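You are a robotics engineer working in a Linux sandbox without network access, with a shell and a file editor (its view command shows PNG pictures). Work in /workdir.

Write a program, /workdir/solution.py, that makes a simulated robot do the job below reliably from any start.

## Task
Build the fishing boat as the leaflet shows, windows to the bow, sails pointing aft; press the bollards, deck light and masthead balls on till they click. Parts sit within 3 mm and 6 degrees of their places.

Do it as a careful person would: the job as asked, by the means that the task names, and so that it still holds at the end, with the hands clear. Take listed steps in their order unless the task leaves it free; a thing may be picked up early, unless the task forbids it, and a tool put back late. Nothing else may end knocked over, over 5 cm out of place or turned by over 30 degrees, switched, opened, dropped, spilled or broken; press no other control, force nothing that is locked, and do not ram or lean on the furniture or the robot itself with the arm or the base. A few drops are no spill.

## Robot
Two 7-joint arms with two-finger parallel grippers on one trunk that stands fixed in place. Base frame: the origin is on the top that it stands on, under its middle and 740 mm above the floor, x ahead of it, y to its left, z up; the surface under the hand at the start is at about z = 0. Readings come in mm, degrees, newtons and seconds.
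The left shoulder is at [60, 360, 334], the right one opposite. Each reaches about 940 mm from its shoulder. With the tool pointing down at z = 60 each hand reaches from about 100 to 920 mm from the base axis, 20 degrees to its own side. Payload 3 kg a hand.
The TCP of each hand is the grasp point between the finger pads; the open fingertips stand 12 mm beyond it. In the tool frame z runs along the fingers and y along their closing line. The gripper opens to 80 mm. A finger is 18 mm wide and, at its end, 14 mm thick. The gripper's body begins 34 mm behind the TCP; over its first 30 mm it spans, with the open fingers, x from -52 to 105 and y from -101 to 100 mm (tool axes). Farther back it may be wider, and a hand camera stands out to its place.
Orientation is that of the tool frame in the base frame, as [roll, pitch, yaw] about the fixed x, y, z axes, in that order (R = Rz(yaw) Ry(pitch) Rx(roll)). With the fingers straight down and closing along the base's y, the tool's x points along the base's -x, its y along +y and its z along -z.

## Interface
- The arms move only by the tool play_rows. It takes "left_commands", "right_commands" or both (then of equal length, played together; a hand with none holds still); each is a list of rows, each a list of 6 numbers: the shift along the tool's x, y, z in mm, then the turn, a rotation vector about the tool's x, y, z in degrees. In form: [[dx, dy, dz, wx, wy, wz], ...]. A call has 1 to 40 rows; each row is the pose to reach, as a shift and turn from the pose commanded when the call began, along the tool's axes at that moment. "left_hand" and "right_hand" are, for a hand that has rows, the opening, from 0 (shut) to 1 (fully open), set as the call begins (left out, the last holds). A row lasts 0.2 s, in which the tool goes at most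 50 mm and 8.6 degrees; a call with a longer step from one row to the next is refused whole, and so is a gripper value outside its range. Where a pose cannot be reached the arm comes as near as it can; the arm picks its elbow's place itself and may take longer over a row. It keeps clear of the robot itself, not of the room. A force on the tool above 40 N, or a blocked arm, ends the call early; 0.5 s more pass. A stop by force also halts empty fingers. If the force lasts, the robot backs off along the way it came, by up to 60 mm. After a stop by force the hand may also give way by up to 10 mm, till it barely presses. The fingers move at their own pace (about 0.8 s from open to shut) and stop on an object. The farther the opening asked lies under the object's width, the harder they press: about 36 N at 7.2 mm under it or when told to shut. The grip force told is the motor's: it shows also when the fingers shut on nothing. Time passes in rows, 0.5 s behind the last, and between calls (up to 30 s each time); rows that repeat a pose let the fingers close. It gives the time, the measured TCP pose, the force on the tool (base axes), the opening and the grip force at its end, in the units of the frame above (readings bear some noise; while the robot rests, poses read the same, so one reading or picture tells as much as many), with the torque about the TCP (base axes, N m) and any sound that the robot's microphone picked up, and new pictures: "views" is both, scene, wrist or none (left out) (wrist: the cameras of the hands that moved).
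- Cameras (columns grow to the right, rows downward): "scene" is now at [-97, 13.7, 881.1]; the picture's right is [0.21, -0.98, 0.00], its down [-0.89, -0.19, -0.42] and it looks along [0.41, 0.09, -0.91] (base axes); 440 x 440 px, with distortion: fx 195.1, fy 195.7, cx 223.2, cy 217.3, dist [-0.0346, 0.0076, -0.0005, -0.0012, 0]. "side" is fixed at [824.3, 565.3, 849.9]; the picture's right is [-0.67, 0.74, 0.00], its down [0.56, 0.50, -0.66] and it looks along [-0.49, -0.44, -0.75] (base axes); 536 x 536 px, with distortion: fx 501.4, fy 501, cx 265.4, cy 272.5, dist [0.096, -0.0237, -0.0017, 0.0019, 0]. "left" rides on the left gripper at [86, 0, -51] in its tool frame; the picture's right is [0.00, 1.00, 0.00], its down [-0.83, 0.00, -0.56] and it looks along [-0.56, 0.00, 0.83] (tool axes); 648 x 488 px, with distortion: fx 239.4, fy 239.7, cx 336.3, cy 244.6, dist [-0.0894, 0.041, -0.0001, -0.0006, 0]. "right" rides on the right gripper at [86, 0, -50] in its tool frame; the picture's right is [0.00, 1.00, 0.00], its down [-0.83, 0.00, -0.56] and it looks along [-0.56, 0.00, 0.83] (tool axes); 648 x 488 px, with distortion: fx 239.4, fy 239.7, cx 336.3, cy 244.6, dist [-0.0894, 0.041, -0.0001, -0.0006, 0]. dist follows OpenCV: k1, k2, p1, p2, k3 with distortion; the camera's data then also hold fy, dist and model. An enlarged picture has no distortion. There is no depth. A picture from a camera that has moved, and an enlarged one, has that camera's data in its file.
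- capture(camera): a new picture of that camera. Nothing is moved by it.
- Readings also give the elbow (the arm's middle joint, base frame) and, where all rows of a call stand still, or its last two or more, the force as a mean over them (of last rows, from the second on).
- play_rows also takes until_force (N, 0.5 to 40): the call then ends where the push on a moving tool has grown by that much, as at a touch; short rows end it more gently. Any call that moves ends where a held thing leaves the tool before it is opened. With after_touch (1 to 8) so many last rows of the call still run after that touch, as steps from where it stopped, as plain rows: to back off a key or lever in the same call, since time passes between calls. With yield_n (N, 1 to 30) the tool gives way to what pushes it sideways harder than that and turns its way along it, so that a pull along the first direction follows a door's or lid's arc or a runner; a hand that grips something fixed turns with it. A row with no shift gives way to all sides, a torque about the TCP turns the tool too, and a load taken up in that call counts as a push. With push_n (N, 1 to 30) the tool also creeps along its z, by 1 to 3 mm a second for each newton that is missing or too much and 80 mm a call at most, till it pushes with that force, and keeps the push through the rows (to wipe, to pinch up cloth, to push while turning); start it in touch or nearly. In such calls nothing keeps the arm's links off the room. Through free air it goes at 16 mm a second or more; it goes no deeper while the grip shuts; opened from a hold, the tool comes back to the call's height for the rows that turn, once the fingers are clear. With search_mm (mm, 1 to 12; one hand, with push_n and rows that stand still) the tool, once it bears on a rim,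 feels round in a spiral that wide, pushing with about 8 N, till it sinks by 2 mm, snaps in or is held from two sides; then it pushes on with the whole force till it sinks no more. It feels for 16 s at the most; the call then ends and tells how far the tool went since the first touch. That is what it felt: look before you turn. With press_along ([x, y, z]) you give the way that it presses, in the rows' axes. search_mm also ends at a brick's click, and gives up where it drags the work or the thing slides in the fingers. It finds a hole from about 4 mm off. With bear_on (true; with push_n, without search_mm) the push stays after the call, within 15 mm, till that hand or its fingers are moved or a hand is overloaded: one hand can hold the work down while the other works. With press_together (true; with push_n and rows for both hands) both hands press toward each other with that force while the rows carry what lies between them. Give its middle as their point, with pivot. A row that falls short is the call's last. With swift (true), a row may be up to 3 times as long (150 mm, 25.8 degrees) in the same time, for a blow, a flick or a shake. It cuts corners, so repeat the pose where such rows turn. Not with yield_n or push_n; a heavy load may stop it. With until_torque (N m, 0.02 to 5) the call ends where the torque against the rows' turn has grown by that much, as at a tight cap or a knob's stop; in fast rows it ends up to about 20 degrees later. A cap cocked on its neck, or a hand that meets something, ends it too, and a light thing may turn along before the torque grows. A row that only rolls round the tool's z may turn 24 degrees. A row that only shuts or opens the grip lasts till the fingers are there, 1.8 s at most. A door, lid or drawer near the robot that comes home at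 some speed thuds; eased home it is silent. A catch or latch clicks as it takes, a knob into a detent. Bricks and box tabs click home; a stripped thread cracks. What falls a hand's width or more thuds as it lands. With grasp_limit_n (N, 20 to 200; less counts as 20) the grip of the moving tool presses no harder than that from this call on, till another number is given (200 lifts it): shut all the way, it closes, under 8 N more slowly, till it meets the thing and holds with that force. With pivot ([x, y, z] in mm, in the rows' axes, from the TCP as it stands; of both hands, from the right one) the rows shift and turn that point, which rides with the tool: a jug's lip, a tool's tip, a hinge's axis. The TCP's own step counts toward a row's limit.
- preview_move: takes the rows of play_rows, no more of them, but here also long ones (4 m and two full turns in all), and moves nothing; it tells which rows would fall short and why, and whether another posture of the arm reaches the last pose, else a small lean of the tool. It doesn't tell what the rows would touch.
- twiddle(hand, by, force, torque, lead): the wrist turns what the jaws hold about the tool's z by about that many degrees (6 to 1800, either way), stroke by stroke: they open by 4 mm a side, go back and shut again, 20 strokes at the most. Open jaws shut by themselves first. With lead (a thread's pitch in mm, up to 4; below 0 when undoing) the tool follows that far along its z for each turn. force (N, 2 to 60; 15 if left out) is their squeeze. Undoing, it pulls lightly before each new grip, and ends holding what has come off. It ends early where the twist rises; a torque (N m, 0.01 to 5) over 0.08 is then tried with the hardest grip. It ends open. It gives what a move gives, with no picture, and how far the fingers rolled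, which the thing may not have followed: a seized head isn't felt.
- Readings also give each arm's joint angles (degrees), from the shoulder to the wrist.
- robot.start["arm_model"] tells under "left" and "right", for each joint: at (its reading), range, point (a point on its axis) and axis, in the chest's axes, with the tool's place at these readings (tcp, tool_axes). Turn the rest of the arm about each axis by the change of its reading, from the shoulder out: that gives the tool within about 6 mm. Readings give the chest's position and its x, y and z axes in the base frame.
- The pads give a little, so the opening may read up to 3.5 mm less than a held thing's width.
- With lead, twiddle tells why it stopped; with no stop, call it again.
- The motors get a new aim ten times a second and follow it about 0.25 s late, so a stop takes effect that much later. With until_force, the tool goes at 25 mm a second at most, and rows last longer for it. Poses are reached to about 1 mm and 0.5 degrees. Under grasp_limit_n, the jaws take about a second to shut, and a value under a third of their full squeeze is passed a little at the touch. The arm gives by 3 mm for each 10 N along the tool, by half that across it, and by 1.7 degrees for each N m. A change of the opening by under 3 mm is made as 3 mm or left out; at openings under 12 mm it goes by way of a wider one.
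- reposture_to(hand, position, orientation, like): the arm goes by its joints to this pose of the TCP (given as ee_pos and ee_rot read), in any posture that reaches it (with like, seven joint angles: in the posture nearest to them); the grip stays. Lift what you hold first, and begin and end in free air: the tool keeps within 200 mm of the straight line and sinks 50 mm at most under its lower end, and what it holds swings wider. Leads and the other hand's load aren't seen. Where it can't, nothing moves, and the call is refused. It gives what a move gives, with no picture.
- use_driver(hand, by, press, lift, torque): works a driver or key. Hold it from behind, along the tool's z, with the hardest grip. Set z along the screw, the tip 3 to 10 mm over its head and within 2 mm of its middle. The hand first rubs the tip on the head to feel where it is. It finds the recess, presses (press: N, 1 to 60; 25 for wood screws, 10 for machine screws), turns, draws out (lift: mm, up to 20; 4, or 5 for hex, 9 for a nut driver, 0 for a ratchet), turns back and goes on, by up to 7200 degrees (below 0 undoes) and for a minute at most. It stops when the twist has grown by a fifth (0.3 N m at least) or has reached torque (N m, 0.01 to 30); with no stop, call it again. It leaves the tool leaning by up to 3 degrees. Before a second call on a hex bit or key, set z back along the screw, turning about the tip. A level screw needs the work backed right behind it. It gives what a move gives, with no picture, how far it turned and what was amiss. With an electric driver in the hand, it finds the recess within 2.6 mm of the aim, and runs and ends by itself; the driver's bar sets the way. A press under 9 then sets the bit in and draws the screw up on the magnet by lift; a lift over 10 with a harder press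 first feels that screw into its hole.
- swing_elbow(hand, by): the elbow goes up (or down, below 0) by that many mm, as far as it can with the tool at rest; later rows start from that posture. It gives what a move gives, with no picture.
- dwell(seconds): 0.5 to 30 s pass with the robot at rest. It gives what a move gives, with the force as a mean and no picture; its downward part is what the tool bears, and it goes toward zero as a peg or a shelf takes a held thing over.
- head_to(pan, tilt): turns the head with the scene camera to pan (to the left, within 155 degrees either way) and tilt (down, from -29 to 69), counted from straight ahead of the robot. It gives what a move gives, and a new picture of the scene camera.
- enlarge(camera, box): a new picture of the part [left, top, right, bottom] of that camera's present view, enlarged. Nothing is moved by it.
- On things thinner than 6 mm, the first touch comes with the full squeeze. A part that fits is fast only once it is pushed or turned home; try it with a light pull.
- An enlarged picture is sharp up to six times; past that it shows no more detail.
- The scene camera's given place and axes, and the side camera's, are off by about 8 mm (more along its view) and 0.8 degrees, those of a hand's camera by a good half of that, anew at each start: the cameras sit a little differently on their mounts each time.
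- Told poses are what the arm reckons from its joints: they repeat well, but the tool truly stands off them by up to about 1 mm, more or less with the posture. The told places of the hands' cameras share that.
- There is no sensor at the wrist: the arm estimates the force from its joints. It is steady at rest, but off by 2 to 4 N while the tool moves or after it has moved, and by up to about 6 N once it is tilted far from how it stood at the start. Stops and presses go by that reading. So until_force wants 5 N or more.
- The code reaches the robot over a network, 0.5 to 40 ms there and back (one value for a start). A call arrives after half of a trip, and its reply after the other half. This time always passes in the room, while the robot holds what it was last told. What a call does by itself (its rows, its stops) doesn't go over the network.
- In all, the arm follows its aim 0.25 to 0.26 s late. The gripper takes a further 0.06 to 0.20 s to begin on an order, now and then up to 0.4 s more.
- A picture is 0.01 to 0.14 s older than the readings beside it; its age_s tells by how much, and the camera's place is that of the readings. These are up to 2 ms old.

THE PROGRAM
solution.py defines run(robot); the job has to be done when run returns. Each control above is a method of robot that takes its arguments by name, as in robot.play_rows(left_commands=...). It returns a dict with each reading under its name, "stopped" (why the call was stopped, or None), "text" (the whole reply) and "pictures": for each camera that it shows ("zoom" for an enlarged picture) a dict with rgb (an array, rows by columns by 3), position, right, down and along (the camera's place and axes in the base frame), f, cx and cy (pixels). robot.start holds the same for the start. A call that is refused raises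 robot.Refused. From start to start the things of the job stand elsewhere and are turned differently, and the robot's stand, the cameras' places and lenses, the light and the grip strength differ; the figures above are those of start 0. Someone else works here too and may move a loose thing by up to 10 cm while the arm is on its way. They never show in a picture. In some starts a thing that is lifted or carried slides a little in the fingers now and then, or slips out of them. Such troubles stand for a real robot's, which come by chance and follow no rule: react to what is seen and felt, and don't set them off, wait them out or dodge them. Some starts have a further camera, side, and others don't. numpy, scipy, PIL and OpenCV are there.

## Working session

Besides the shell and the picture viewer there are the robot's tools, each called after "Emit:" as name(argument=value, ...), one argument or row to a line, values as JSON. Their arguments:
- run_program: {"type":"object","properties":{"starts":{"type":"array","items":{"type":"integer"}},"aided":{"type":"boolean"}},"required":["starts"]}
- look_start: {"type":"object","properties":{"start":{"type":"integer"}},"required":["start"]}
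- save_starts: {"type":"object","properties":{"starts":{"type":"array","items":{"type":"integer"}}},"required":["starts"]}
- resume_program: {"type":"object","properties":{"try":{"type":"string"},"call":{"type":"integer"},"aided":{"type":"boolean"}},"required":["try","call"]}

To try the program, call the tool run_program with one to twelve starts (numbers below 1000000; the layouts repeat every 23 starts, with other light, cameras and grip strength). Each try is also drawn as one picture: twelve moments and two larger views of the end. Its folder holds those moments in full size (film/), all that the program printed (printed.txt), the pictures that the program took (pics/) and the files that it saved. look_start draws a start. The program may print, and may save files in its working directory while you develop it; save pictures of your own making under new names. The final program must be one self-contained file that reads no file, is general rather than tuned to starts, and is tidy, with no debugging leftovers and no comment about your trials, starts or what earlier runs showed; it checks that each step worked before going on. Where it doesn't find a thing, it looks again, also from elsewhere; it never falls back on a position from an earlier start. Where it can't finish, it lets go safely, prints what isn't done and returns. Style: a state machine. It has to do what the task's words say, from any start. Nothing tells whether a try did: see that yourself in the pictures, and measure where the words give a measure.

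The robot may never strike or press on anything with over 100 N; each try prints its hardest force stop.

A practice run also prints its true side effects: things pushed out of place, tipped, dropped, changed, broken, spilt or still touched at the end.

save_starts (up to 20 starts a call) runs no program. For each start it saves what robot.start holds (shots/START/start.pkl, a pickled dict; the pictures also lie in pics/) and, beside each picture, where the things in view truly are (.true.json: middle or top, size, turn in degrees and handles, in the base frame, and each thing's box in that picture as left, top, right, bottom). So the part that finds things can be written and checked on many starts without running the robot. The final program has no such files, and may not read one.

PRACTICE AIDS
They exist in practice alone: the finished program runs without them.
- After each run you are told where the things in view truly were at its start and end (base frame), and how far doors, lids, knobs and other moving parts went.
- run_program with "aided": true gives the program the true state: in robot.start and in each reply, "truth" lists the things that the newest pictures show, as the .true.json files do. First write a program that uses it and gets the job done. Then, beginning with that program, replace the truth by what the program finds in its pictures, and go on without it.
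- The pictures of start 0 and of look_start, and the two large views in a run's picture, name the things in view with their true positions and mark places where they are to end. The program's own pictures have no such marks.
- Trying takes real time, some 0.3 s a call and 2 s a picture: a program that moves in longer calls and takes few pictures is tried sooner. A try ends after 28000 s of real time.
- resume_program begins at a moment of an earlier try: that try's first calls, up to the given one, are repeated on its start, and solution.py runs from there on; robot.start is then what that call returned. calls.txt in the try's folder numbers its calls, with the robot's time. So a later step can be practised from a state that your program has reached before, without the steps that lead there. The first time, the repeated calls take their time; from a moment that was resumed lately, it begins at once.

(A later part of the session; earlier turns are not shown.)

```bash
cd /workdir && cat src/g_plan.py
```

```text
# ---------------------------------------------------------------- choosing hand, grip and postures

APPROACH = 75.0         # a hand comes straight down on a part from this high, and goes up again
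HOVER = 25.0            # a held part waits this high over its peg
HAND_ROOM = 8.0         # what a hand likes to have round it among things
LEEWAY = 2.5            # how much of its margin it gives up where there is no other way
PICK_PLAY, RELEASE_PLAY = 12.0, 7.0     # how much wider than the part the fingers open
PAD_MIDDLE = frame([0, 0, 4])
TILTS = (0, 15, -15, 28, -28, 40, -40, 50, -50, 62, -62, 75, 90)
ROUGH_LEAN = 0.35       # in a cramped place, a tilted hand comes down aslant
# A way to take a part: the tool's pose in the base frame, in the part's axes, and there once the fingers have shut.
PICK = np.dtype([("cost", float), ("tool", float, (4, 4)), ("stance", float, (4, 4)), ("grip", float, (4, 4)),
                 ("width", float), ("opening", float), ("lean", float), ("sound", bool)])


@dataclass
class Reach:
    """A tool pose that an arm can take, with the posture from which it comes straight down to it."""

    arm: Arm
    cost: float
    index: int
    pose: np.ndarray
    posture: np.ndarray


@dataclass
class Targets:
    """Poses in which a part may be let go, with their costs and the heights of the ways down to them."""

    poses: np.ndarray
    costs: np.ndarray
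    heights: np.ndarray
    aside: bool = False     # they are on the table, not on the boat

    def raised(self, by):
        return Targets(raised(self.poses, by), self.costs, self.heights, self.aside)


@dataclass
class Transfer:
    """How to take a part from where it is to a target."""

    part: Thing
    targets: Targets
    cost: float
    hold: np.void           # a PICK
    pick: Reach
    place: Reach
    idle: np.ndarray        # the other arm's posture meanwhile


def likenesses(kind):
    """The turns that leave a part looking the same."""
    return np.array([frame(yaw=yaw) for yaw in np.arange(0, 360, kind.period or 15)])


def aligned(kind, pose, like):
    """The pose, turned about its own z as near to `like` as leaves the part looking the same."""
    turn = inverse(pose) @ like
    yaw = math.degrees(math.atan2(turn[1, 0] - turn[0, 1], turn[0, 0] + turn[1, 1]))
    return pose @ frame(yaw=kind.period * round(yaw / kind.period) if kind.period else yaw)



def slant(poses):
    """How far from straight down the fingers point."""
    return np.degrees(np.arccos(np.clip(-poses[..., 2, 2], -1, 1)))


def awkwardness(arm, q):
    tight = np.maximum(25 - np.minimum(q - arm.low, arm.high - q), 0)
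    return (np.sum(tight ** 2, -1) / 200 + np.maximum(60 - q[..., 3], 0) / 6
            + np.abs(q[..., 2]) / 45 + np.abs(q[..., 4]) / 70 + 3 * (np.abs(q[..., 4]) > 90))


def pad_overlaps(grips, reach, heights):
    """Along how many mm of a side's height the pads bear within `reach` of its middle; the grips are in its axes."""
    overlaps = []
    for inwards in (-3, 0, 3) if reach else (0,):
        along = np.clip(grips[:, 0, 3:] + inwards, -reach, reach)
        points = np.stack(np.broadcast_arrays(along, 0, np.arange(*heights, 0.5)), -1) - grips[:, None, :3, 3]
        x, _, z = np.moveaxis(points @ grips[:, :3, :3], -1, 0)
        overlaps.append(0.5 * np.sum((np.abs(x) < 8) & (z > -4.5) & (z < 10.5), 1))
    return np.max(overlaps, 0)


def level_sides(part):
    """The sides across which the fingers can close level: (the part's like pose, side, the tool's yaw)."""
    found = {}
    for turn, side, flip in itertools.product(likenesses(part.kind), part.kind.sides, (0, 180)):
        x, y, z = (part.pose @ turn @ side[0])[:3, 1]
        yaw = math.degrees(math.atan2(-x, y)) + flip
        if abs(z) < 0.15:
            found.setdefault(round(yaw / 5) % 72, (part.pose @ turn, side, yaw))
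    return list(found.values())


def picks(kind, like, side, yaw, options, rough=False):
    """The picks by one side of a part, raised where the hand would meet what the part rests on.

    options: rows of (tilt, height, offset, roll, skew, shift). With the last three, the fingers push the part into
    line as they shut. A rough pick may pinch a round part a little off its middle.
    """
    axes, width, length, heights = side
    tilt, height, offset, roll, skew, shift = options.T
    none = np.zeros(len(options))
    aims = nudges(np.c_[carry(like @ axes, np.c_[offset, none, height]), none, none, none + yaw])
    leaning = frame(rotation=FINGERS_DOWN) @ nudges(np.outer(tilt, np.eye(6)[4])) @ inverse(PAD_MIDDLE)
    askew = nudges(np.outer(skew, np.eye(6)[5])) @ nudges(np.c_[none, shift, none, roll, none, none])
    opening = width + PICK_PLAY + 2 * np.abs(shift) + np.hypot(roll, skew) * (0.15 + width / 200)
    found = np.zeros(len(options), PICK)
    found["width"], found["opening"] = width, np.minimum(opening, 80)
    bottoms = hand_centres(aims @ askew @ leaning, found["opening"])[..., 2] - HAND["radius"] - HAND["room"]
    aims = raised(aims, np.maximum(carry(like, kind.shape.corners)[:, 2].min() + 0.6 - bottoms.min(1), 0))
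    found["tool"] = aims @ askew @ leaning
    found["stance"], found["grip"] = inverse(like) @ found["tool"], inverse(like) @ aims @ leaning
    higher_pad = raised(aims, (width / 2 + np.abs(shift)) * np.abs(np.radians(roll))) @ leaning
    overlap, pinch = (pad_overlaps(inverse(like @ axes) @ higher_pad, max(length / 2 - 2, reach), heights)
                      for reach in (0, 0.15 * width * rough))
    flaw = np.maximum(4.5 - np.maximum(overlap, pinch), 0) + np.maximum(opening - 84, 0)
    found["sound"], found["lean"] = flaw == 0, ROUGH_LEAN * rough
    unusual = 0.3 * (axes[1, 1] < 1) if length else 5 * np.sqrt(1 - axes[1, 1])
    found["cost"] = (np.abs(tilt) / 7 + np.abs(height - np.clip(kind.holds[0], *heights)) / 7 + unusual
                     + np.abs(offset) / (3 + length / 6) + np.maximum(9 - overlap, 0) / 1.5 + 10 * flaw
                     + np.hypot(roll, skew) / 6 + np.abs(shift) / 6)
    return found


def crowding(room, enough=HAND_ROOM):
    """What a lack of room costs."""
    return 0.4 * (enough - room) + 4 * np.maximum(-room, 0)


class Planner:
    """Finds reaches and transfers that keep clear of the world."""

    def __init__(self, world):
        self.world = world

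    def rests(self, arm):
        """Postures with the hand drawn up out of the way, the best first."""
        q = np.array([(turn, lean, 0, 105, 0, 75 - lean, -45) for turn in (0, -40, 25, -80, 50)
                      for lean in (-45, -25, -5)], float)
        bulk = arm.bulk[arm.bulk["link"] > 1]
        return q[self.world.room(arm.centres(q, bulk), bulk) > TRAVEL_ROOM - 1]

    def idles(self, arm):
        """A few such postures for the other arm."""
        return self.rests(self.world.other(arm))[::3]

    def parking(self, arm, idle):
        """What it costs to bring the other arm into the posture `idle`."""
        return np.abs(idle - self.world.postures[self.world.other(arm)]).max() / 100

    def hand_room(self, poses, heights, openings, skip=(), enough=HAND_ROOM, lean=0.0):
        """The least room that a hand has as it comes down to each tool pose; it may end right over something."""
        heights, openings = (np.broadcast_to(value, len(poses)) for value in (heights, openings))
        room = np.full(len(poses), enough)
        for share in np.linspace(0, 1, 1 + math.ceil(heights.max(initial=0) / 15)):
            alive = np.flatnonzero(room > -LEEWAY)
            centres = hand_centres(raised(poses[alive], share * heights[alive], lean), openings[alive])
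            found = self.world.room(centres, HAND, skip, enough)
            room[alive] = np.where((found < 0) | (share > 0) | (heights[alive] == 0), np.minimum(room[alive], found), enough)
        return room

    def hand_costs(self, poses, heights, openings, skip=(), enough=HAND_ROOM):
        """For each tool pose, what the hand's lack of room costs; infinite if it can't come down to it."""
        room = self.hand_room(poses, heights, openings, skip, enough)
        return np.where(room >= 0, crowding(room, enough), np.inf)

    def reach(self, arm, poses, costs, heights, skip=(), idle=None, near=None, limit=np.inf, lean=0.0):
        """The cheapest of the tool poses to which the arm can come straight down from those heights."""
        heights = np.broadcast_to(heights, len(poses))
        usable = np.flatnonzero(costs < limit)
        index, q = arm.postures(poses[usable])
        index = usable[index]
        near = self.world.postures[arm] if near is None else near
        cost = costs[index] + awkwardness(arm, q) + np.abs(q - near).max(1) / 120
        order = np.flatnonzero((cost < limit) & (arm.slack(q) > 5))
        order = order[np.argsort(cost[order])]
        order = np.r_[order[:24], order[24::1 + len(order) // 600]]
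        for some in np.split(order, range(24, len(order), 150)) if len(order) else ():
            at, room = q[some], self.world.arm_room(arm, q[some], arm.bulk, skip, idle)
            for share in np.linspace(0, 1, 1 + math.ceil(heights.max() / 30))[1:]:
                some, at, room = some[room > -LEEWAY], at[room > -LEEWAY], room[room > -LEEWAY]
                if len(some):
                    ahead = arm.follow(at, raised(poses[index[some]], share * heights[index[some]], lean))
                    smooth = (np.abs(ahead - at).max(1) < 16) & (arm.slack(ahead) > 4)
                    at = np.where(smooth[:, None], ahead, at)
                    room = np.minimum(room, np.where(smooth, self.world.arm_room(arm, at, arm.bulk, skip, idle), -99))
            total = np.where((room > -LEEWAY) & self.world.untried(arm, at, 20),
                             cost[some] + 0.4 * crowding(room, TRAVEL_ROOM), np.inf)
            if np.isfinite(total).any():
                best = total.argmin()
                return Reach(arm, total[best], index[some[best]], poses[index[some[best]]], at[best])
        return None

    def viewpoint(self, arm, point, distance, slants=(10, 25, 40), skip=(), side=None, idle=None):
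        """A reach from which the hand's camera has the point in free view; `side` is the way to look from."""
        sight = CAMERA_MOUNT[:3, 3] + distance * CAMERA_MOUNT[:3, :3] @ unit([0, -0.1, 1])
        options = grid(np.array(slants, float), np.arange(0.0, 360, 20))
        poses = np.array([tool_pose(point, yaw, 28 - angle) @ frame(-sight) for angle, yaw in options])
        eyes = (poses @ CAMERA_MOUNT)[:, :3, 3]
        costs = np.abs(options[:, 0] - slants[0]) / 15 + 2.5 * self.hand_costs(poses, 0, 80, enough=TRAVEL_ROOM)
        if side is not None:
            costs += 4 * (1 - unit((eyes - point)[:, :2]) @ unit(side))
        screens = self.world.screens(skip)
        costs += [10 * screened(eye, np.array([point], float), screens, 6)[0] for eye in eyes]
        return self.reach(arm, poses, costs, 0, idle=idle)

    def prod(self, arm, part, idle):
        """A reach that puts the shut fingertips on top of a part."""
        top = carry(part.pose, part.shape.high * UP) + 3 * UP
        options = grid([0.0, 10.0, -10.0], np.arange(0.0, 360, 15))
        poses = np.array([tool_pose(top, yaw, tilt) @ frame([0, 0, -FINGERTIP]) for tilt, yaw in options])
        costs = np.abs(options[:, 0]) / 4 + self.hand_costs(poses, APPROACH, 0, [part])
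        return self.reach(arm, poses, costs, APPROACH, [part], idle)

    def seats(self, step):
        """The targets on the boat for a step. A sail that has fallen may first go on its mast turned."""
        turns_ = likenesses(step.kind)
        detours = np.zeros(len(turns_))
        if step.kind.swivels and self.world.parts[step].parent is None:
            turns_, detours = [frame(yaw=yaw) for yaw in (0, 50, -50, 100, -100, 150, -150)], [0, *[15] * 6]
        early = np.repeat(np.array(step.early, float), len(turns_))
        poses = np.tile(self.world.hull.pose @ frame(step.seat) @ turns_, (len(step.early), 1, 1))
        return Targets(raised(poses, early), early / 12 + np.tile(detours, len(step.early)),
                       np.maximum(step.slide + HOVER - early, 50))

    def free_spots(self, part, bare):
        """The targets on the table, out of the bare points, that leave the most room to take the part again."""
        world = self.world
        bare = bare[world.on_table(bare, 90) & (bare[:, 0] > 120)]
        away = np.linalg.norm(bare[:, :2] - part.pose[:2, 3], axis=1)
        low = world.clearance(bare + 10 * UP, part.shape.radius + 50, [part]) - part.shape.radius
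        worth = low + 0.5 * world.clearance(bare + 100 * UP, 150, [part]) - away / 30
        for arm in world.arms:
            worth -= np.maximum(np.abs(np.linalg.norm((bare - arm.shoulder)[:, :2], axis=1) - 500) - 200, 0) / 8
        worth[(low < 12) | (away < 30)] = -np.inf
        rests = [rest @ turn for rest, _ in part.kind.rests if lean_of(rest) < 135
                 for turn in (np.eye(4), frame(yaw=180))[:1 + (lean_of(rest) > 45 and part.kind.period < 360)]]
        poses, costs, most = [], [], worth.max(initial=-np.inf)
        while np.isfinite(worth).any() and len(costs) < 5 * 12 * len(rests):
            spot = bare[worth.argmax()]
            for rest, yaw in itertools.product(rests, range(0, 360, 30)):
                poses.append(frame(spot, yaw) @ rest)
                costs.append((most - worth.max()) / 5 + lean_of(rest) / 8)
            worth[np.linalg.norm(bare - spot, axis=1) < 110] = -np.inf
        return Targets(np.reshape(poses, (-1, 4, 4)), np.array(costs), np.full(len(costs), APPROACH), aside=True)

    def placing(self, arm, part, hold, targets, idle=None, near=None, limit=np.inf):
        """The best reach that puts the held part on one of the targets."""
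        poses = targets.poses @ hold["grip"]
        costs = np.where((slant(poses) > 95) | (np.abs(poses[:, 2, 1]) > 0.3), np.inf, targets.costs)
        some = costs < limit
        costs[some] += self.hand_costs(poses[some], targets.heights[some], hold["width"] + RELEASE_PLAY, [part])
        some = costs < limit
        costs[some] += np.where(self.hand_room(poses[some], 0, hold["width"], [part]) < -0.5, np.inf, 0)
        return self.reach(arm, poses, costs, targets.heights, [part], idle, near, limit)

    def lift(self, part):
        """How far a part has to be lifted to come free."""
        fitted = [step for step, own in self.world.parts.items() if own is part and part.parent is self.world.hull]
        return max([APPROACH, *(step.slide + HOVER for step in fitted)])

    def square_picks(self, part):
        """The picks that hold a part squarely, in groups of one grip."""
        found = np.concatenate([
            picks(part.kind, like, side, yaw, grid(TILTS, part.kind.holds, span(0.3 * side[2] - 4, 8), [0], [0], [0]))
            for like, side, yaw in level_sides(part)] or [np.zeros(0, PICK)])
        found = found[found["sound"]]
        found["cost"] += self.hand_costs(found["tool"], self.lift(part), found["opening"])
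        found = found[np.isfinite(found["cost"])]
        grips = np.unique(found["grip"].round(1) + 0.0, axis=0, return_inverse=True)[1].ravel()
        return [found[grips == k] for k in np.unique(grips)]

    def rough_picks(self, part):
        """Picks that are good enough to set a part aside, in groups; they are bred from random ones."""
        random, found = np.random.default_rng(0), [np.zeros(0, PICK)]
        sides = level_sides(part)
        for like, side, yaw in sides:
            length, (low, high) = side[2:]
            bounds = np.array([(-36, low - 5, -length / 2 - 9, -16, -42, -28), (66, high + 8, length / 2 + 9, 16, 42, 28)])
            parents = max(12, 200 // len(sides))
            options = random.uniform(*bounds, (30 * parents, 6))
            options[:, 3:] *= random.random((len(options), 3)) < 0.5
            for scatter in 0.08 * 0.8 ** np.arange(7):
                tried = picks(part.kind, like, side, yaw, options, rough=True)
                room = self.hand_room(tried["tool"], APPROACH, tried["opening"], lean=ROUGH_LEAN)
                tried["cost"] += crowding(room)
                found.append(tried[tried["sound"] & (room > -LEEWAY)])
                options = np.repeat(options[np.argsort(tried["cost"])[:parents]], 10, 0)
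                change = random.normal(0, scatter, options.shape) * (random.random(options.shape) < 0.5)
                options = np.clip(options + change * np.ptp(bounds, axis=0), *bounds)
        found = np.concatenate(found)
        found = found[np.argsort(found["cost"])]
        found = found[np.sort(np.unique(np.round(7 * found["tool"][:, :3, :3]) + 0.0, axis=0, return_index=True)[1])]
        return [found[k:k + 30] for k in range(0, len(found), 30)]

    def transfer(self, part, targets, groups=None):
        """The cheapest way to bring the part to one of the targets, or None."""
        best = None
        groups = sorted(self.square_picks(part) if groups is None else groups, key=lambda group: group["cost"].min())
        rests = {arm: self.idles(arm) for arm in self.world.arms}
        for choice, group, arm in itertools.product(range(4), groups, self.world.arms):
            if choice >= len(rests[arm]) or (choice and best and best.cost < 16):
                continue
            idle = rests[arm][choice]
            base = 2 * choice + self.parking(arm, idle)
            spare = (best.cost if best else np.inf) - base
            if spare < group["cost"].min() + 2:
                continue
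            pick = self.reach(arm, group["tool"], group["cost"], self.lift(part), [part], idle, limit=spare - 1,
                              lean=group["lean"][0])
            if pick:
                hold = group[pick.index].copy()
                place = self.placing(arm, part, hold, targets, idle, pick.posture, spare - pick.cost)
                if place and pick.cost + place.cost < spare:
                    best = Transfer(part, targets, base + pick.cost + place.cost, hold, pick, place, idle)
        return best

    def ahead(self, todo, step):
        """The world as it will be when that step's turn has come."""
        hull = self.world.hull
        return self.world.supposing({self.world.parts[earlier]: (hull.pose @ frame(earlier.seat), hull)
                                     for earlier in todo[:todo.index(step)]})

    def staging(self, todo, step, bare):
        """A transfer that sets a step's part down where it can be taken to its seat when its turn comes."""
        part = self.world.parts[step]
        groups, targets = self.rough_picks(part), self.free_spots(part, bare)
        for _ in range(8):
            transfer = self.transfer(part, targets, groups)
            if transfer is None:
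                return None
            rest = targets.poses[transfer.place.index]
            with self.ahead(todo, step), self.world.supposing({part: (rest, None)}):
                if self.transfer(part, self.seats(step)):
                    return transfer
            near = np.linalg.norm(targets.poses[:, :3, 3] - rest[:3, 3], axis=1) < 60
            alike = np.abs(targets.poses[:, :3, :3] - rest[:3, :3])[..., 2 * (not part.kind.period)].max(1) < 0.7
            targets.costs[near] += np.where(alike[near], np.inf, 2)
        return None

    def boxed_in(self, todo, step, bare):
        """Whether a step's part will be out of the hands' reach, or much harder to take, when its turn comes."""
        part = self.world.parts[step]

        def cost_aside():
            transfer = self.transfer(part, self.free_spots(part, bare), self.rough_picks(part))
            return transfer.cost if transfer else np.inf

        with self.ahead(todo, step):
            if self.transfer(part, self.seats(step)):
                return False
            later = cost_aside()
        return later == np.inf or cost_aside() < later - 3
```

```bash
cd /workdir && sed -n 275,300p src/i_scout.py; cat src/h_hand.py
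```

```text
    def patches(self, view, foreign, floor, counts):
        """A halved picture's patches of a part's size, of the floor's points that count: (point, radius)."""
        where = np.argwhere(foreign)
        points = view.ground(2.0 * where[:, ::-1], floor + SPOT_HEIGHT * bool(floor))
        rays = points - view.eye
        asked = np.linalg.norm(rays[:, :2], axis=1) < -1.6 * rays[:, 2]
        asked[asked] = counts(points[asked])
        asked[asked] = view.shows(points[asked], self.world.screens(), 3.5)
        foreign[tuple(where.T)] = asked
        labels, count = ndimage.label(ndimage.binary_dilation(foreign))
        found = []
        for label in range(1, count + 1):
            pixels = 2.0 * np.argwhere(foreign & (labels == label))[:, ::-1]
            points = view.ground(pixels, floor + SPOT_HEIGHT)
            point = (points.min(0) + points.max(0)) / 2
            pixel = 2 * (point - view.eye) @ view.pose[:3, 2] / view.focal[0]
            breadth = pixel + 4 * np.sqrt(abs(np.linalg.eigvalsh(np.cov(points[:, :2].T, bias=True))[0]))
            radius = np.linalg.norm(points - point, axis=1).max()
            if len(points) * pixel ** 2 > 45 and breadth > 7 and radius < 95 and view.within(pixels, 6).all():
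                found.append((point, radius))
        return sorted(found, key=lambda spot: -spot[1])

    def spots(self, view):
        """What may be a part: on the table, anything unknown; on the boat and the rack, a lost part's colour."""
        world = self.world

# ---------------------------------------------------------------- moving and looking

NARROWEST_VIEW = 36.0       # the radius that an enlarged picture covers at least
STANDSTILL = [[0.0] * 6]
PRESS_STEP = 1.4            # adds about 3 N against something hard


class Trouble(Exception):
    """Something did not go as planned."""


class Blocked(Trouble):
    """A move could not be planned, was refused, or did not arrive."""


class Slipped(Trouble):
    """The held part has left the fingers."""

    def __init__(self, hand):
        super().__init__(f"a part slipped out of the {hand.name} hand")
        self.hand = hand


class Hand:
    """One arm with its gripper and camera. Every reply of the robot keeps the world's postures up to date."""

    def __init__(self, robot, world, arm):
        self.robot, self.world, self.arm, self.name = robot, world, arm, arm.name
        self.correction = np.eye(4)     # from the camera's pose as told to its true one
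        self.green = TABLE_GREEN        # the table's colour in its latest pictures
        self.load = None                # the part held
        self.grip = None                # the tool's pose in that part's axes
        self.held_width = 0.0           # the opening just after it was gripped
        self.clicked = False            # whether a click was heard since
        self.way_out = -np.inf          # while the fingers are among things: the height to go straight back to
        self.lean = 0.0                 # how far from upright that way is
        self.idle_force = np.zeros(3)   # what the force reads with nothing touched
        self.note(robot.start)
        self.mount = inverse(self.pose) @ View(robot.start["pictures"][self.name]).told
        self.lens = robot.start["pictures"][self.name]

    def note(self, reply):
        self.force = np.array(reply[f"{self.name}_ft_force"], float)
        self.clicked |= any(word in str(reply.get("heard")) for word in ("snap", "click"))
        turn = Rotation.from_euler("xyz", reply[f"{self.name}_ee_rot"], degrees=True)
        self.stand(frame(reply[f"{self.name}_ee_pos"], rotation=turn.as_matrix()))
        self.world.postures[self.arm] = np.array(reply[f"{self.name}_joint angles"], float)
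        self.world.openings[self.arm] = float(reply[f"{self.name}_grip_width"])
        if self.load and self.opening < self.held_width - 3.5:
            raise Slipped(self)
        return reply

    def stand(self, pose):
        self.pose = pose
        if self.load:
            self.load.put(pose @ inverse(self.grip))

    @property
    def opening(self):
        return self.world.openings[self.arm]

    def call(self, control, **arguments):
        try:
            return getattr(self.robot, control)(**arguments)
        except self.robot.Refused as refusal:
            raise Blocked(str(refusal)) from refusal

    def spheres(self):
        """The arm with what it holds."""
        points = carry(inverse(self.grip), self.load.shape.surface(16)) if self.load else []
        held = np.array([(TOOL, point, 1, 0, 5, 0) for point in points], SPHERE)
        return np.concatenate([self.arm.opened(self.opening), held])

    def stands_at(self, posture):
        return np.abs(posture - self.world.postures[self.arm]).max() < 5 and gap(self.pose, self.arm.tool(posture)) < 2

    def travel(self, posture):
        """Goes to a posture along a route that keeps clear of the world, and by another where the robot refuses."""
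        if self.stands_at(posture):
            return
        for _ in range(4):
            route = Router(self.world, self.arm, posture, self.spheres(), [self.load]).find()
            if route is None:
                break
            if all(self.swing(goal) for goal in route):
                return
        raise Blocked(f"no free way for the {self.name} arm")

    def swing(self, goal):
        """Goes straight in the joints, by stages; tells whether the robot took them all."""
        start = self.world.postures[self.arm]
        line = np.linspace(start, goal, 2 + int(np.abs(goal - start)[:6].max() / 12.5))[1:]
        while len(line):
            stages = dict.fromkeys(min(stage, len(line) - 1) for stage in (3, 1, 5))
            taken = next((stage for stage in stages if self.reposture(line[stage])), None)
            if taken is None and not self.creep(line[0]):
                self.world.refused[self.arm].append(line[0])
                return False
            line = line[(taken or 0) + 1:]
        return True

    def creep(self, q):
        """Follows the tool's path to a posture near by in rows, which may come closer to the robot's own body."""
        start = self.world.postures[self.arm]
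        count = 1 + int(np.abs(q - start) @ np.maximum(LEVERS / 30, 0.125))
        rows = [six_of(inverse(self.arm.tool(start)) @ self.arm.tool(stop)).tolist()
                for stop in np.linspace(start, q, min(count, 40) + 1)[1:]]
        self.play(rows, until_force=15)
        return gap(self.pose, self.arm.tool(q)) < 4

    def reposture(self, q):
        """Goes to a posture near by; tells whether the robot took it."""
        pose, before = self.arm.tool(q), self.world.postures[self.arm]
        orientation = Rotation.from_matrix(pose[:3, :3]).as_euler("xyz", degrees=True)
        try:
            reply = self.robot.reposture_to(hand=self.name, position=pose[:3, 3].tolist(),
                                            orientation=orientation.tolist(), like=q.tolist())
        except self.robot.Refused:
            return False
        self.world.trails[self.arm] = [*self.world.trails[self.arm][-5:], before]
        self.note(reply)
        if gap(self.pose, pose) > 8:
            self.world.refused[self.arm].append(q)
            raise Blocked(f"the {self.name} arm stopped on its way: {reply['stopped']}")
        return True

    def rows(self, goal, step):
        way = inverse(self.pose) @ goal
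        whole = np.r_[way[:3, 3], spin_of(way)]
        count = math.ceil(max(np.linalg.norm(whole[:3]) / step, np.linalg.norm(whole[3:]) / 6, 1))
        return np.linspace(0, whole, min(count, 40) + 1)[1:].tolist()

    def play(self, rows, opening=None, **options):
        options[f"{self.name}_commands"] = rows
        if opening is not None:
            options[f"{self.name}_hand"] = float(np.clip(opening / 80, 0, 1))
        return self.note(self.call("play_rows", **options))

    def glide(self, goal, step=20.0, opening=None, **options):
        """Goes in a straight line, `step` mm a row; tells whether it arrived."""
        self.play(self.rows(goal, step), opening, **options)
        return gap(self.pose, goal) < 2

    def dive(self, lean=0.0):
        """Notes from where it is going down among things."""
        self.way_out, self.lean = self.pose[2, 3], lean

    def grasp(self, part, pose, hold):
        """Shuts the fingers on a part that lies at that pose; tells whether they hold something of its width."""
        astray = six_of(inverse(pose @ hold["stance"]) @ self.pose)
        self.play(STANDSTILL, 0)
        if not -4.5 < self.opening - hold["width"] < 3:
            return False
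        self.grip = hold["grip"] @ nudge(astray * [1, 0, 1, 0, 1, 0])
        self.load, self.held_width, self.clicked = part, self.opening, False
        self.stand(self.pose)
        return True

    def release(self, opening):
        self.load = None
        self.play(STANDSTILL, opening)

    def let_go(self, opening, pose, parent=None):
        """Leaves the held part at that pose, and goes straight up to the height that it came from."""
        self.load.put(pose, parent)
        self.release(opening)
        self.withdraw()

    def withdraw(self, **options):
        """Goes straight up out from among things; tells whether it got there."""
        rise, self.way_out = max(self.way_out - self.pose[2, 3], 0), -np.inf
        return rise < 1 or self.glide(raised(self.pose, rise, self.lean), 12, **options)

    def tare(self):
        """Notes what the force reads after a free move downwards."""
        self.idle_force = self.force

    def jog(self, shift):
        self.play([[*(shift @ self.pose[:3, :3]), 0.0, 0.0, 0.0]])

    def press(self, force, travel):
        """Pushes down by small steps till it hears a click, reaches that force or has sunk that far; then eases off.

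        It gives way to the sideways force that comes from the arm's bending.
        """
        start = aim = self.pose[2, 3]
        for _ in range(26):
            push = self.force - self.idle_force
            if self.clicked or push[2] > force or start - self.pose[2, 3] > travel:
                break
            self.jog([*(0.15 * push[:2]), -PRESS_STEP])
            aim -= PRESS_STEP
        self.jog(0.8 * max(self.pose[2, 3] - aim, 0) * UP)

    def look(self, points=None, margin=0.0):
        """A picture: the camera's whole view, or the part of it that shows base-frame points with a margin."""
        if points is None:
            picture = self.call("capture", camera=self.name)["pictures"][self.name]
        else:
            whole, points = View(self.lens), np.atleast_2d(points)
            whole.pose = self.pose @ self.mount @ self.correction
            ways = circle(1, 0, count=4) @ whole.pose[:3, :3].T
            pixels = whole.project(np.r_[(points[:, None] + margin * ways).reshape(-1, 3),
                                         points.mean(0) + NARROWEST_VIEW * ways])
            size = whole.size * np.clip(np.max(np.ptp(pixels, axis=0) / whole.size), 1 / 6, 1)
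            corner = np.clip((pixels.min(0) + pixels.max(0) - size) / 2, 0, whole.size - size)
            box = np.r_[corner, corner + size].round().astype(int).tolist()
            picture = self.call("enlarge", camera=self.name, box=box)["pictures"]["zoom"]
        view = View(picture, self.correction)
        view.tool = view.told @ inverse(self.mount)
        view.robot = [(PALM, view.tool), self.world.beads(self.arm, False), self.world.beads(self.world.other(self.arm)),
                      *((FINGER, view.tool @ pose) for pose in finger_poses(self.opening))]
        self.stand(view.tool)
        return view.balance(self.green)
```

```bash
cd /workdir && cat dev/tail.py dev/ev.py; cat dev/p2.py dev/p3.py
```

```text
# ======== development harness
import pickle, time, traceback, json, sys
np.set_printoptions(precision=1,suppress=True,linewidth=220)
OPT=dict(stop=None)
_print=print
LOG=None
def print(*a,**k):
    if LOG is None: _print(*a,**k)
    else: _print(*a,file=LOG); LOG.flush()
NOTES=[]
class Rec:
    def __init__(s,robot):
        s._r=robot; s.Refused=robot.Refused; s.start=robot.start; s.n=0; s.t=robot.start['time']; s.truth=robot.start.get('truth')
        s.f=open('calls.pkl','wb') if not hasattr(type(robot),'offline') else None
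        s._dump('start',{},robot.start)
    def _dump(s,name,k,r):
        if s.f is None: return
        if isinstance(r,dict):
            r=dict(r); r['pictures']={c:{a:b for a,b in p.items() if a!='rgb'} for c,p in r.get('pictures',{}).items()}
        pickle.dump((s.n,name,k,r),s.f); s.f.flush()
    def __getattr__(s,name):
        fn=getattr(s._r,name)
        def call(**k):
            s.n+=1
            try: r=fn(**k)
            except s.Refused as e:
                s._dump(name,k,str(e)); print(f'   [{s.n}] REFUSED',name,e); raise
            s._dump(name,k,r); s.t=r.get('time',s.t)
            if r.get('truth'): s.truth=r['truth']
            if name=='play_rows':
                h='left' if 'left_commands' in k else 'right'
                o={a:b for a,b in k.items() if not a.endswith('commands')}; rows=k[h+'_commands']
                extra=[l for l in r['text'].split('\n') if not l.startswith(('left_','right_','time','chest','head pan','left joints','right joints','stops so far'))]
                print(f'   [{s.n}] {h[0]} rows{len(rows)}',np.array(rows[-1]),' '.join(f'{a}={np.round(b,2)}' for a,b in o.items()),'->',r[h+'_ee_pos'],'F',r[h+'_ft_force'],'w',r[h+'_grip_width'],r[h+'_grip_force'],' '.join(extra)[:330])
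            elif r.get('stopped'): print(f'   [{s.n}] STOPPED',name,r['stopped'])
            return r
        return call
REC=None
def say(*a): print(f'[{REC.n}]',*a)
def pp(P): return 'None' if P is None else '(%.2f %.2f %.2f | yaw %.1f lean %.1f)'%(*P[:3,3],yaw_of(P),lean_of(P))
def kname(k):
    return next((s.name for s in STEPS if s.kind is k),None) or {id(HULL):'hull',id(RACK):'rack',id(LEAFLET):'leaflet'}.get(id(k),'?')
def spy(owner,name,show):
    fn=owner[name] if isinstance(owner,dict) else getattr(owner,name)
    def w(*a,**k):
        t0=time.process_time(); r=fn(*a,**k); m=show(r,*a,**k)
        if m: say(f'  {name}:',m,'%.1fs'%(time.process_time()-t0))
        return r
    if isinstance(owner,dict): owner[name]=w
    else: setattr(owner,name,w)
G=globals()
def sg(r): return f'{kname(r.kind)} {pp(r.pose)} cover {r.cover:.2f} share {r.share:.2f}'
spy(G,'examine',lambda r,*a,**k:sg(r) if r.cover>0 else None)
spy(G,'ringed',lambda r,*a:f'{r:.2f}')
spy(G,'settle',lambda r,*a,**k:sg(r) if r.kind in(HULL,RACK,LEAFLET) else None)
spy(G,'calibrate',lambda r,h,*a:f'{h.name} {pp(r)} corr {np.round(h.correction[:3,3],2).tolist()} {np.round(spin_of(h.correction),2).tolist()} mount {np.round(h.mount[:3,3],2).tolist()}')
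spy(Router,'find',lambda r,s:f'{s.arm.name} '+('NONE' if r is None else f'{len(r)} legs p{s.patience:.1f} to {np.round(s.ends[1])} tcp {np.round(s.tools[1][:3,3])}'))
def find_route(*a): return Router(*a).find()
spy(Scout,'track',lambda r,s,v,t:None if r is None else f'{kname(t.kind)} {r} {pp(t.pose)}')
spy(Scout,'identify',lambda r,s,h,p,rad:f'{p} r{rad:.0f} '+('' if r else 'STRANGER'))
spy(Scout,'next_target',lambda r,s,*a:f'{r} missing {[k.name for k,p in s.world.parts.items() if p.pose is None]}')
def tr(r):
    if r is None: return 'NONE'
    g=r.hold['grip']; return f'{"ASIDE "+kname(r.part.kind)+" " if r.targets.aside else ""}{r.pick.arm.name} cost {r.cost:.1f} (pick {r.pick.cost:.1f} place {r.place.cost:.1f}) w{r.hold["width"]:.0f}/{r.hold["opening"]:.0f} grip {g[:3,3]}{(six_of(inverse(g)@r.hold["stance"]).round().astype(int).tolist()) if r.targets.aside else ""} tilt {slant(g):.0f} slant {slant(r.pick.pose):.0f}/{slant(r.place.pose):.0f} q {np.round(r.pick.posture)} -> {np.round(r.place.posture)} z {r.place.pose[2,3]:.0f} idle {r.idle[0]:.0f}'
spy(Planner,'transfer',lambda r,*a,**k:tr(r))
_tri=Scout.triangulate
def _t(views,part,pose):
    r=_tri(views,part,pose); say('  triangulate:',len(views),pp(r),'' if r is None else np.round((inverse(views[-1].tool)@r)[:3,3],2).tolist()); return r
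Scout.triangulate=staticmethod(_t)
spy(Hand,'creep',lambda r,h,q:f'{r} q {np.round(h.world.postures[h.arm])} for {np.round(q)}')
spy(Scout,'find_again',lambda r,s,h,p:pp(p.pose))
_mg=Scout.measure_grip
def _m(s,h,**k):
    g=h.grip; t0=time.process_time(); r=_mg(s,h,**k); P=h.load.pose; Q=h.pose@inverse(g); pads=(h.pose@PAD_MIDDLE)[:3,3]; y=h.pose[:3,1]; x=unit(np.cross(y,UP)); A=np.c_[x,y,np.cross(x,y)]
    d=P@inverse(Q); G['MG']=six=np.r_[(carry(d,pads)-pads)@A,spin_of(d)@A]
    say('  measure_grip:',np.round(six,1).tolist(),'share',' '.join('%.2f'%f[1] for f in r or []),'part',pp(P),'%.1fs'%(time.process_time()-t0)); return r
Scout.measure_grip=_m
spy(Scout,'measure_seat',lambda r,s,*a:f'{pp(r)} hull {pp(s.world.hull.pose)}')
spy(Scout,'measure_fitted',lambda r,s,h,st,*a:f'{len(h)} cover {r.cover:.2f} share {r.share:.2f} off {np.round(s.world.parts[st].local[:3,3]-st.seat,2).tolist()} {np.round(spin_of(s.world.parts[st].local),1).tolist()}')
def snapshot(b):
    W=b.world; names={id(p):s.name for s,p in W.parts.items()}; names.update({id(W.hull):'hull',id(W.rack):'rack',id(W.leaflet):'leaflet'})
    L=lambda P:None if P is None else np.asarray(P).tolist()
    return dict(things={names[id(t)]:(L(t.local),names.get(id(t.parent))) for t in [W.hull,W.rack,W.leaflet,*W.parts.values()]},table=L(W.table),clutter=[L(c.shape.solids[0]) for c in W.clutter],
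        hands={h.name:dict(correction=L(h.correction),mount=L(h.mount),green=L(h.green),q=L(W.postures[h.arm]),grip=L(h.grip),load=names.get(id(h.load))) for h in b.hands.values()},strangers=[(L(p),float(r)) for p,r in b.scout.strangers],head=L(b.scout.head_correction),bare=np.packbits(b.scout.bare).tobytes().hex(),
        done=[s.name for s in STEPS if s not in getattr(b,'todo',STEPS)],call=REC.n)
def restore(W,d):
    by={s.name:p for s,p in W.parts.items()}; by.update(hull=W.hull,rack=W.rack,leaflet=W.leaflet)
    for n,(P,par) in d['things'].items(): by[n].local=None if P is None else np.array(P); by[n].parent=by.get(par)
    W.table=np.array(d['table']); W.clutter=[fixture([np.array(c)]) for c in d['clutter']]; W.unknown=0.0
    return by
EV=None
def state_of(b):
    W=b.world; d=snapshot(b); d.pop('bare'); d['open']={a.name:W.openings[a] for a in W.arms}; d['hand']=b.hand and b.hand.name; d['step']=b.step.name if b.todo else None
    d['tumbled']=[kname(k) for k in b.scout.tumbled]
    if b.transfer: d['planned']=b.transfer.hold['grip'].copy(); d['part']=next(s.name for s,p in W.parts.items() if p is b.transfer.part)
    return d
_look=Hand.look
def look(h,*a,**k):
    v=_look(h,*a,**k); v.call=REC.n
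    if EV: pickle.dump(dict(what='look',by=h.name,state=G.get('STATE'),green=v.green,caller=[f.name for f in traceback.extract_stack(limit=6)],**state_of(B)),EV); EV.flush()
    return v
Hand.look=look
def watch_states():
    for st in State:
        if st is State.DONE: continue
        def make(name,fn):
            def w(b):
                step=b.step.name if getattr(b,'todo',None) else ''
                say('==',name,step,'t=%.0f'%REC.t); G['STATE']=name
                if name=='plan' and REC.f:
                    open('snaps.jsonl','a').write(json.dumps(snapshot(b))+'\n')
                    if not getattr(b,'shown',0):
                        b.shown=1
                        for s,p in b.world.parts.items(): print('     ',s.name,pp(p.pose))
                        print('      table',b.world.table.ravel(),'clutter',[(c.shape.low,c.shape.high) for c in b.world.clutter])
                if OPT['stop'] and OPT['stop'](name,step): return State.DONE
                try: return fn(b)
                except Trouble as e: say('BLOCKED',e); NOTES.append(f'[{REC.n}] {name}: {e}'[:110]); raise
            return w
        setattr(Builder,st.name.lower(),make(st.name.lower(),getattr(Builder,st.name.lower())))
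watch_states()
DROPS={}
def load_name(h): return next((s.name for s,p in h.world.parts.items() if p is h.load),None)
def force_drop(h):
    DROPS.pop(load_name(h)); say('FORCED DROP',load_name(h),pp(h.load.pose))
    REC.play_rows(**{h.name+'_commands':STANDSTILL*3,h.name+'_hand':min(1,(h.opening+7)/80)})
    h.play(STANDSTILL,0)
_wd=Hand.withdraw
def wd(h,**o):
    d=DROPS.get(load_name(h))
    if d and d[0]=='lift' and G.get('STATE')=='take':
        h.glide(raised(h.pose,min(d[1],h.way_out-h.pose[2,3]),h.lean),12,**o); force_drop(h)
    return _wd(h,**o)
Hand.withdraw=wd
_rp=Hand.reposture
def rp(h,q):
    r=_rp(h,q); d=DROPS.get(load_name(h))
    if r and d and d[0]=='carry' and G.get('STATE')=='carry':
        d[1]-=1
        if d[1]<=0: force_drop(h)
    return r
Hand.reposture=rp
def run(robot):
    global REC,LOG,EV
    REC=Rec(robot); t0=time.time()
    if REC.f: LOG=open('log.txt','w'); EV=open('events.pkl','wb')
    b=G['B']=Builder(REC)
    if OPT.get('drops'):
        rng=np.random.default_rng(int(abs(robot.start['pictures']['scene']['rgb'].sum()))%100000+OPT.get('seed',0))
        for group in OPT['drops']:
            DROPS[str(rng.choice(group))]=['lift',rng.uniform(35,75)] if rng.random()<OPT.get('lift',0.5) else ['carry',int(rng.integers(1,3))]
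        say('DROPS',DROPS)
    try:
        if OPT.get('resume'):
            d=OPT['resume']; by=restore(b.world,d); REC.n=d['call']
            for h in b.hands.values():
                e=d['hands'][h.name]; h.correction,h.mount,h.green=(np.array(e[k]) for k in('correction','mount','green'))
                if e['load']: h.load,h.grip=by[e['load']],np.array(e['grip'])
            b.scout.strangers=[(np.array(p),r) for p,r in d['strangers']]; b.scout.head_correction=np.array(d['head']); b.uncalibrated=[]; b.scout.bare=np.unpackbits(np.frombuffer(bytes.fromhex(d['bare']),np.uint8))[:len(b.scout.bare)]>0; b.overview=b.scout.head_view(robot.start['pictures']['scene']) if 'scene' in robot.start['pictures'] else None
            b.todo=[s for s in STEPS if s.name not in d['done']]
            b.run(State.PLAN)
        else: b.run()
    except Exception:
        if hasattr(type(robot),'offline'): raise
        print(traceback.format_exc()); NOTES.append('CRASH '+traceback.format_exc()[-300:])
    say('END sim %.0f real %.0f cpu %.0f'%(REC.t,time.time()-t0,time.process_time()))
    _print('left',len(b.todo),'real %.0f'%(time.time()-t0),'|',len(NOTES),'; '.join(NOTES[-4:]))
# offline access to the looks of a run: looks(RUN) -> events; stage(e) -> (builder, hand, view) as at that look
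import sys,io; A=sys.argv[1:]; sys.argv=['x']; exec(open('/workdir/dev/replay.py').read().split("if __name__")[0])
LOG=io.StringIO()
class R: n=0
REC=R
calls_of=functools.cache(calls_of)
def runs(*specs): return [f'{int(d.split("/")[-1][:3])}_{d.split("start")[-1]}' for s in specs for d in sorted(glob.glob(f'/workdir/runs/{int(s.split("_")[0]):03d}_start{(s+"_*").split("_")[1]}'))]
@functools.cache
def looks(run):
    f=open(rundir(run)+'/events.pkl','rb'); out=[]
    while True:
        try: out.append(dict(pickle.load(f),run=run))
        except EOFError: return out
def at(run,call): return next(e for e in looks(run) if e['call']==call)
@functools.cache
def builder(run):
    F=Fake(run); F.by={c[0]:c for c in F.c}; b=Builder(F); b.fake=F; return b
class One:
    Refused=Exception
    def __init__(s,r): s.r=r
    def __getattr__(s,n): return lambda **k:s.r
def stage(e):
    b=builder(e['run']); W=b.world; by=restore(W,e); b.by=by
    for h in b.hands.values():
        d=e['hands'][h.name]; h.correction,h.mount,h.green=(np.array(d[k]) for k in('correction','mount','green'))
        h.load=by.get(d['load']); h.grip=None if d['grip'] is None else np.array(d['grip']); W.postures[h.arm]=np.array(d['q']); W.openings[h.arm]=e['open'][h.name]
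    b.todo=[s for s in STEPS if s.name not in e['done']]; b.scout.tumbled={s.kind for s in STEPS if s.name in e['tumbled']}
    h=next(h for h in b.hands.values() if h.name==e['by']); r=with_pics(e['run'],e['call'],b.fake.by[e['call']][3])
    h.robot=One(r); h.pose=np.eye(4)
    v=_look(h,*(() if h.name in r['pictures'] else (np.array([0.,0,200]),50))).balance(e['green']); v.call=e['call']
    return b,h,v
def truth_at(run,call):
    c=[c for c in calls_of(run) if c[0]<=call and isinstance(c[3],dict) and c[3].get('truth')]; return c[-1][3]['truth']
def crop(v,shape,poses,S=300,label='',grow=.62):
    px=v.project(carry(poses[0],shape.corners)); c=(px.min(0)+px.max(0))/2; r=np.ptp(px,axis=0).max()*grow; sc=min(S/2/r,6)
    im=draw(v,[(shape,p) for p in poses],sc)
    im=cv2.getRectSubPix(im,(S,S),tuple((c*sc).tolist())); cv2.putText(im,label,(3,14),0,.45,(255,255,0),1); return im
def sheet(ims,cols,path='/workdir/v/a.png'):
    ims=list(ims)
    while len(ims)%cols: ims.append(0*ims[0])
    cv2.imwrite(path,np.vstack([np.hstack(ims[i:i+cols]) for i in range(0,len(ims),cols)]))
import sys; A=sys.argv[1:]; sys.argv=['x']; exec(open('/workdir/dev/replay.py').read().split("if __name__")[0])
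import io
LOG=io.StringIO()
class R: n=0
REC=R
def load(n):
    d=json.loads(open(rundir(n)+'/snaps.jsonl').readline())
    b=Builder(Fake(n)); restore(b.world,d); W=b.world
    if int(n.split('_')[0])<13: W.table[:,1]=W.table[:,1]
    for h in b.hands.values(): W.postures[h.arm]=np.array(d['hands'][h.name]['q']); W.openings[h.arm]=80
    b.scout.bare[:]=True
    return b
def routes(b,T):
    W=b.world; part=T.part
    h=b.hands[T.pick.arm]; o=W.other(h.arm)
    r0=find_route(W,o,T.idle,b.hands[o].spheres()); W.postures[o]=T.idle
    W.openings[h.arm]=T.hold['opening']
    r1=find_route(W,h.arm,T.pick.posture,h.spheres())
    W.postures[h.arm]=T.pick.posture; h.load=part; h.grip=T.hold['grip']; part.parent=None; h.stand(shifted(T.pick.pose,APPROACH*UP)); W.openings[h.arm]=T.hold['width']
    r2=find_route(W,h.arm,T.place.posture,h.spheres(),[part]); h.load=None
    W.postures[h.arm]=T.place.posture
    return ' '.join('NOROUTE' if x is None else str(len(x)) for x in (r0,r1,r2))
def offline(n,only=None):
    b=load(n); W=b.world; tries=0; t00=time.time()
    if only: b.cramped={}
    while b.todo:
        t0=time.time(); T=None
        if not only or only in b.step.name:
            T=b.next_transfer()
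            dt=time.time()-t0; t0=time.time()
            msg=routes(b,T)+' %.1fs'%(time.time()-t0) if T else ''
            if VERB or not T or T.targets.aside or 'NOR' in msg or T.cost>19 or dt>25: _print(n,b.step.name[:14].ljust(14),tr(T) if VERB else tr(T).split(' q ')[0],'%.1fs'%dt,msg,flush=True)
        if T and T.targets.aside and tries<6: T.part.put(T.targets.poses[T.place.index]); b.cramped.pop(T.part,None); tries+=1; continue
        s=b.step
        if T is None and (not only or only in s.name) and s not in b.put_off: b.put_off.add(s); continue
        tries=0; W.parts[s].put(W.hull.pose@frame(s.seat),W.hull); b.todo.remove(s); b.put_off=set()
    _print(n,'total %.0fs'%(time.time()-t00),flush=True)
VERB=0
if __name__=='__main__':
    only=None
    for a in A:
        if a=='v': VERB=1
        elif a[0].isalpha(): only=a
        else: offline(a,only)
# p3.py RUN "step name" : why has a step no transfer (world as at its turn)
A0=__import__('sys').argv[1:]
exec(open('/workdir/dev/p2.py').read().split("VERB=0")[0])
def why(n,name,snap=0):
    b=load(n); W=b.world; P=b.planner
    if snap: restore(W,json.loads(open(rundir(n)+'/snaps.jsonl').readlines()[snap]))
    step=next(s for s in STEPS if s.name==name); part=W.parts[step]
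    with P.ahead(list(STEPS) if not snap else [step],step):
        _print(n,name,pp(part.pose),'seat',pp(W.hull.pose@frame(step.seat)))
        groups=P.square_picks(part); T=P.seats(step)
        _print(' groups',len(groups),'picks',sum(map(len,groups)))
        for g in sorted(groups,key=lambda g:g['cost'].min())[:40]:
            out=[]
            for arm in W.arms:
                pk=[P.reach(arm,g['tool'],g['cost'],P.lift(part),[part],idle) for idle in P.idles(arm)]
                pl=[P.placing(arm,part,g[0],T,idle) for idle in P.idles(arm)]
                f=lambda L:'%.0f'%min(r.cost for r in L if r) if any(L) else '-'
                out.append(f'{arm.name[0]} {f(pk)}/{f(pl)}')
            poses=T.poses@g[0]['grip']; hc=P.hand_costs(poses,T.heights,g[0]['width']+RELEASE_PLAY,[part])
            _print('  ',g[0]['grip'][:3,3].round().astype(int),'tilt %.0f'%slant(g[0]['grip']),'w%.0f'%g[0]['width'],'n',len(g),'handok',np.isfinite(hc).sum(),*out)
if __name__=='__main__': why(A0[0],A0[1],int(A0[2]) if len(A0)>2 else 0)
```

```bash
cd /workdir && python3 dev/p3.py 30_18 "white sail" 2>&1 | cut -c1-150 | head -45; grep -n "BLOCKED" runs/030_start18/log.txt | head -8; grep -n -A22 "== plan" runs/030_start18/log.txt | grep -E "sail|mast" | head -6
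```

```text
30_18 white sail (250.13 429.59 12.00 | yaw -80.3 lean 0.0) seat (135.65 -48.15 97.00 | yaw 63.1 lean 0.0)
 groups 85 picks 88
   [ 0  0 70] tilt 0 w16 n 1 handok 3 r -/7 l -/8
   [ 0  0 70] tilt 0 w16 n 1 handok 3 r -/7 l -/8
   [ 0  0 70] tilt 0 w16 n 1 handok 0 r -/- l -/-
   [ 0  0 70] tilt 0 w16 n 1 handok 0 r -/- l -/-
   [-1  0 70] tilt 15 w16 n 1 handok 0 r -/- l -/-
   [-1  0 70] tilt 15 w16 n 1 handok 0 r -/- l -/-
   [ 0  0 76] tilt 0 w16 n 1 handok 4 r -/6 l -/7
   [ 0  0 76] tilt 0 w16 n 1 handok 4 r -/6 l -/7
   [ 0  0 70] tilt 0 w16 n 1 handok 3 r -/9 l -/9
   [ 0  0 70] tilt 0 w16 n 1 handok 3 r -/10 l -/10
   [-1  0 70] tilt 15 w16 n 1 handok 0 r -/- l -/-
   [-1  0 70] tilt 15 w16 n 1 handok 0 r -/- l -/-
   [ 1  0 70] tilt 15 w16 n 1 handok 3 r -/6 l -/8
   [ 1  0 70] tilt 15 w16 n 1 handok 3 r -/6 l -/7
   [ 1  0 70] tilt 15 w16 n 1 handok 0 r -/- l -/-
   [ 1  0 70] tilt 15 w16 n 1 handok 0 r 12/- l -/-
   [-2  0 70] tilt 28 w16 n 1 handok 0 r -/- l -/-
   [-2  0 70] tilt 28 w16 n 1 handok 0 r -/- l -/-
   [ 0  0 76] tilt 0 w16 n 1 handok 0 r -/- l -/-
   [ 0  0 76] tilt 0 w16 n 1 handok 0 r -/- l -/-
   [-1  0 76] tilt 15 w16 n 1 handok 0 r -/- l -/-
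   [-1  0 76] tilt 15 w16 n 1 handok 0 r -/- l -/-
   [-1  0 76] tilt 15 w16 n 1 handok 0 r -/- l -/-
   [-1  0 76] tilt 15 w16 n 1 handok 0 r -/- l -/-
   [-2  0 76] tilt 28 w16 n 1 handok 0 r -/- l -/-
   [-2  0 76] tilt 28 w16 n 1 handok 0 r -/- l -/-
   [ 1  0 76] tilt 15 w16 n 1 handok 4 r -/5 l -/8
   [ 1  0 76] tilt 15 w16 n 1 handok 4 r -/5 l -/6
   [ 2  1 70] tilt 28 w16 n 1 handok 0 r -/- l -/-
   [-2  1 70] tilt 28 w16 n 1 handok 0 r -/- l -/-
   [-2  1 70] tilt 28 w16 n 1 handok 0 r -/- l -/-
   [ 2  1 70] tilt 28 w16 n 1 handok 0 r 10/- l -/-
   [-3  0 69] tilt 40 w16 n 1 handok 0 r -/- l -/-
   [-3  0 69] tilt 40 w16 n 1 handok 0 r -/- l -/-
   [ 0  0 76] tilt 0 w16 n 1 handok 4 r -/9 l -/9
   [ 0  0 76] tilt 0 w16 n 1 handok 4 r -/9 l -/9
   [ 1  0 76] tilt 15 w16 n 1 handok 0 r -/- l -/-
   [ 1  0 76] tilt 15 w16 n 1 handok 0 r 14/- l -/-
   [-3  0 75] tilt 40 w16 n 1 handok 0 r -/- l -/-
   [-3  0 75] tilt 40 w16 n 1 handok 0 r -/- l -/-
738:[531] BLOCKED a part slipped out of the left hand
974:[691] BLOCKED no way to bring the white sail to its place
1018:[722] BLOCKED no way to bring the white sail to its place
1023:[722] BLOCKED no way to bring the white sail to its place
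1028:[722] BLOCKED no way to bring the white sail to its place
1033:[722] BLOCKED no way to bring the white sail to its place
135-      fore mast (338.57 328.08 12.00 | yaw -80.3 lean 0.0)
136-      aft mast (313.20 475.92 12.00 | yaw -80.3 lean 0.0)
137-      mast collar (527.93 348.46 -0.00 | yaw 0.0 lean 0.0)
138-      orange sail (269.58 316.25 12.00 | yaw -80.3 lean 0.0)
139-      white sail (250.13 429.59 12.00 | yaw -80.3 lean 0.0)
140-      fore masthead ball (413.07 -48.47 -0.00 | yaw 0.0 lean 0.0)
```

```bash
cd /workdir && python3 --version; grep -n -E "examine: cabin roof|BLOCKED|DROP" runs/030_start13/log.txt | cut -c1-170 | head -40
```

```text
Python 3.13.15
1:[0] DROPS {'aft mast': ['lift', 47.228891186125495], 'orange sail': ['carry', 2]}
27:[20]   examine: cabin roof (398.89 -114.42 0.00 | yaw 87.1 lean 0.0) cover 0.89 share 0.71 0.1s
414:[271]   examine: cabin roof (398.74 -113.38 0.00 | yaw 87.0 lean 0.0) cover 0.88 share 0.59 0.1s
437:[287]   examine: cabin roof (479.73 -190.25 0.00 | yaw 90.2 lean 0.0) cover 0.86 share 0.64 0.1s
446:[293] BLOCKED a part slipped out of the right hand
454:[296]   examine: cabin roof (478.84 -192.56 15.00 | yaw 91.2 lean 180.0) cover 0.87 share 0.78 0.1s
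462:[296] BLOCKED no way to bring the cabin roof to its place
500:[319] BLOCKED no way to bring the cabin roof to its place
520:[333] FORCED DROP aft mast (483.54 421.20 60.04 | yaw 18.5 lean 0.3)
523:[335] BLOCKED a part slipped out of the left hand
600:[374] BLOCKED no way to bring the cabin roof to its place
618:[388] BLOCKED a part slipped out of the right hand
708:[427] BLOCKED a part slipped out of the right hand
```

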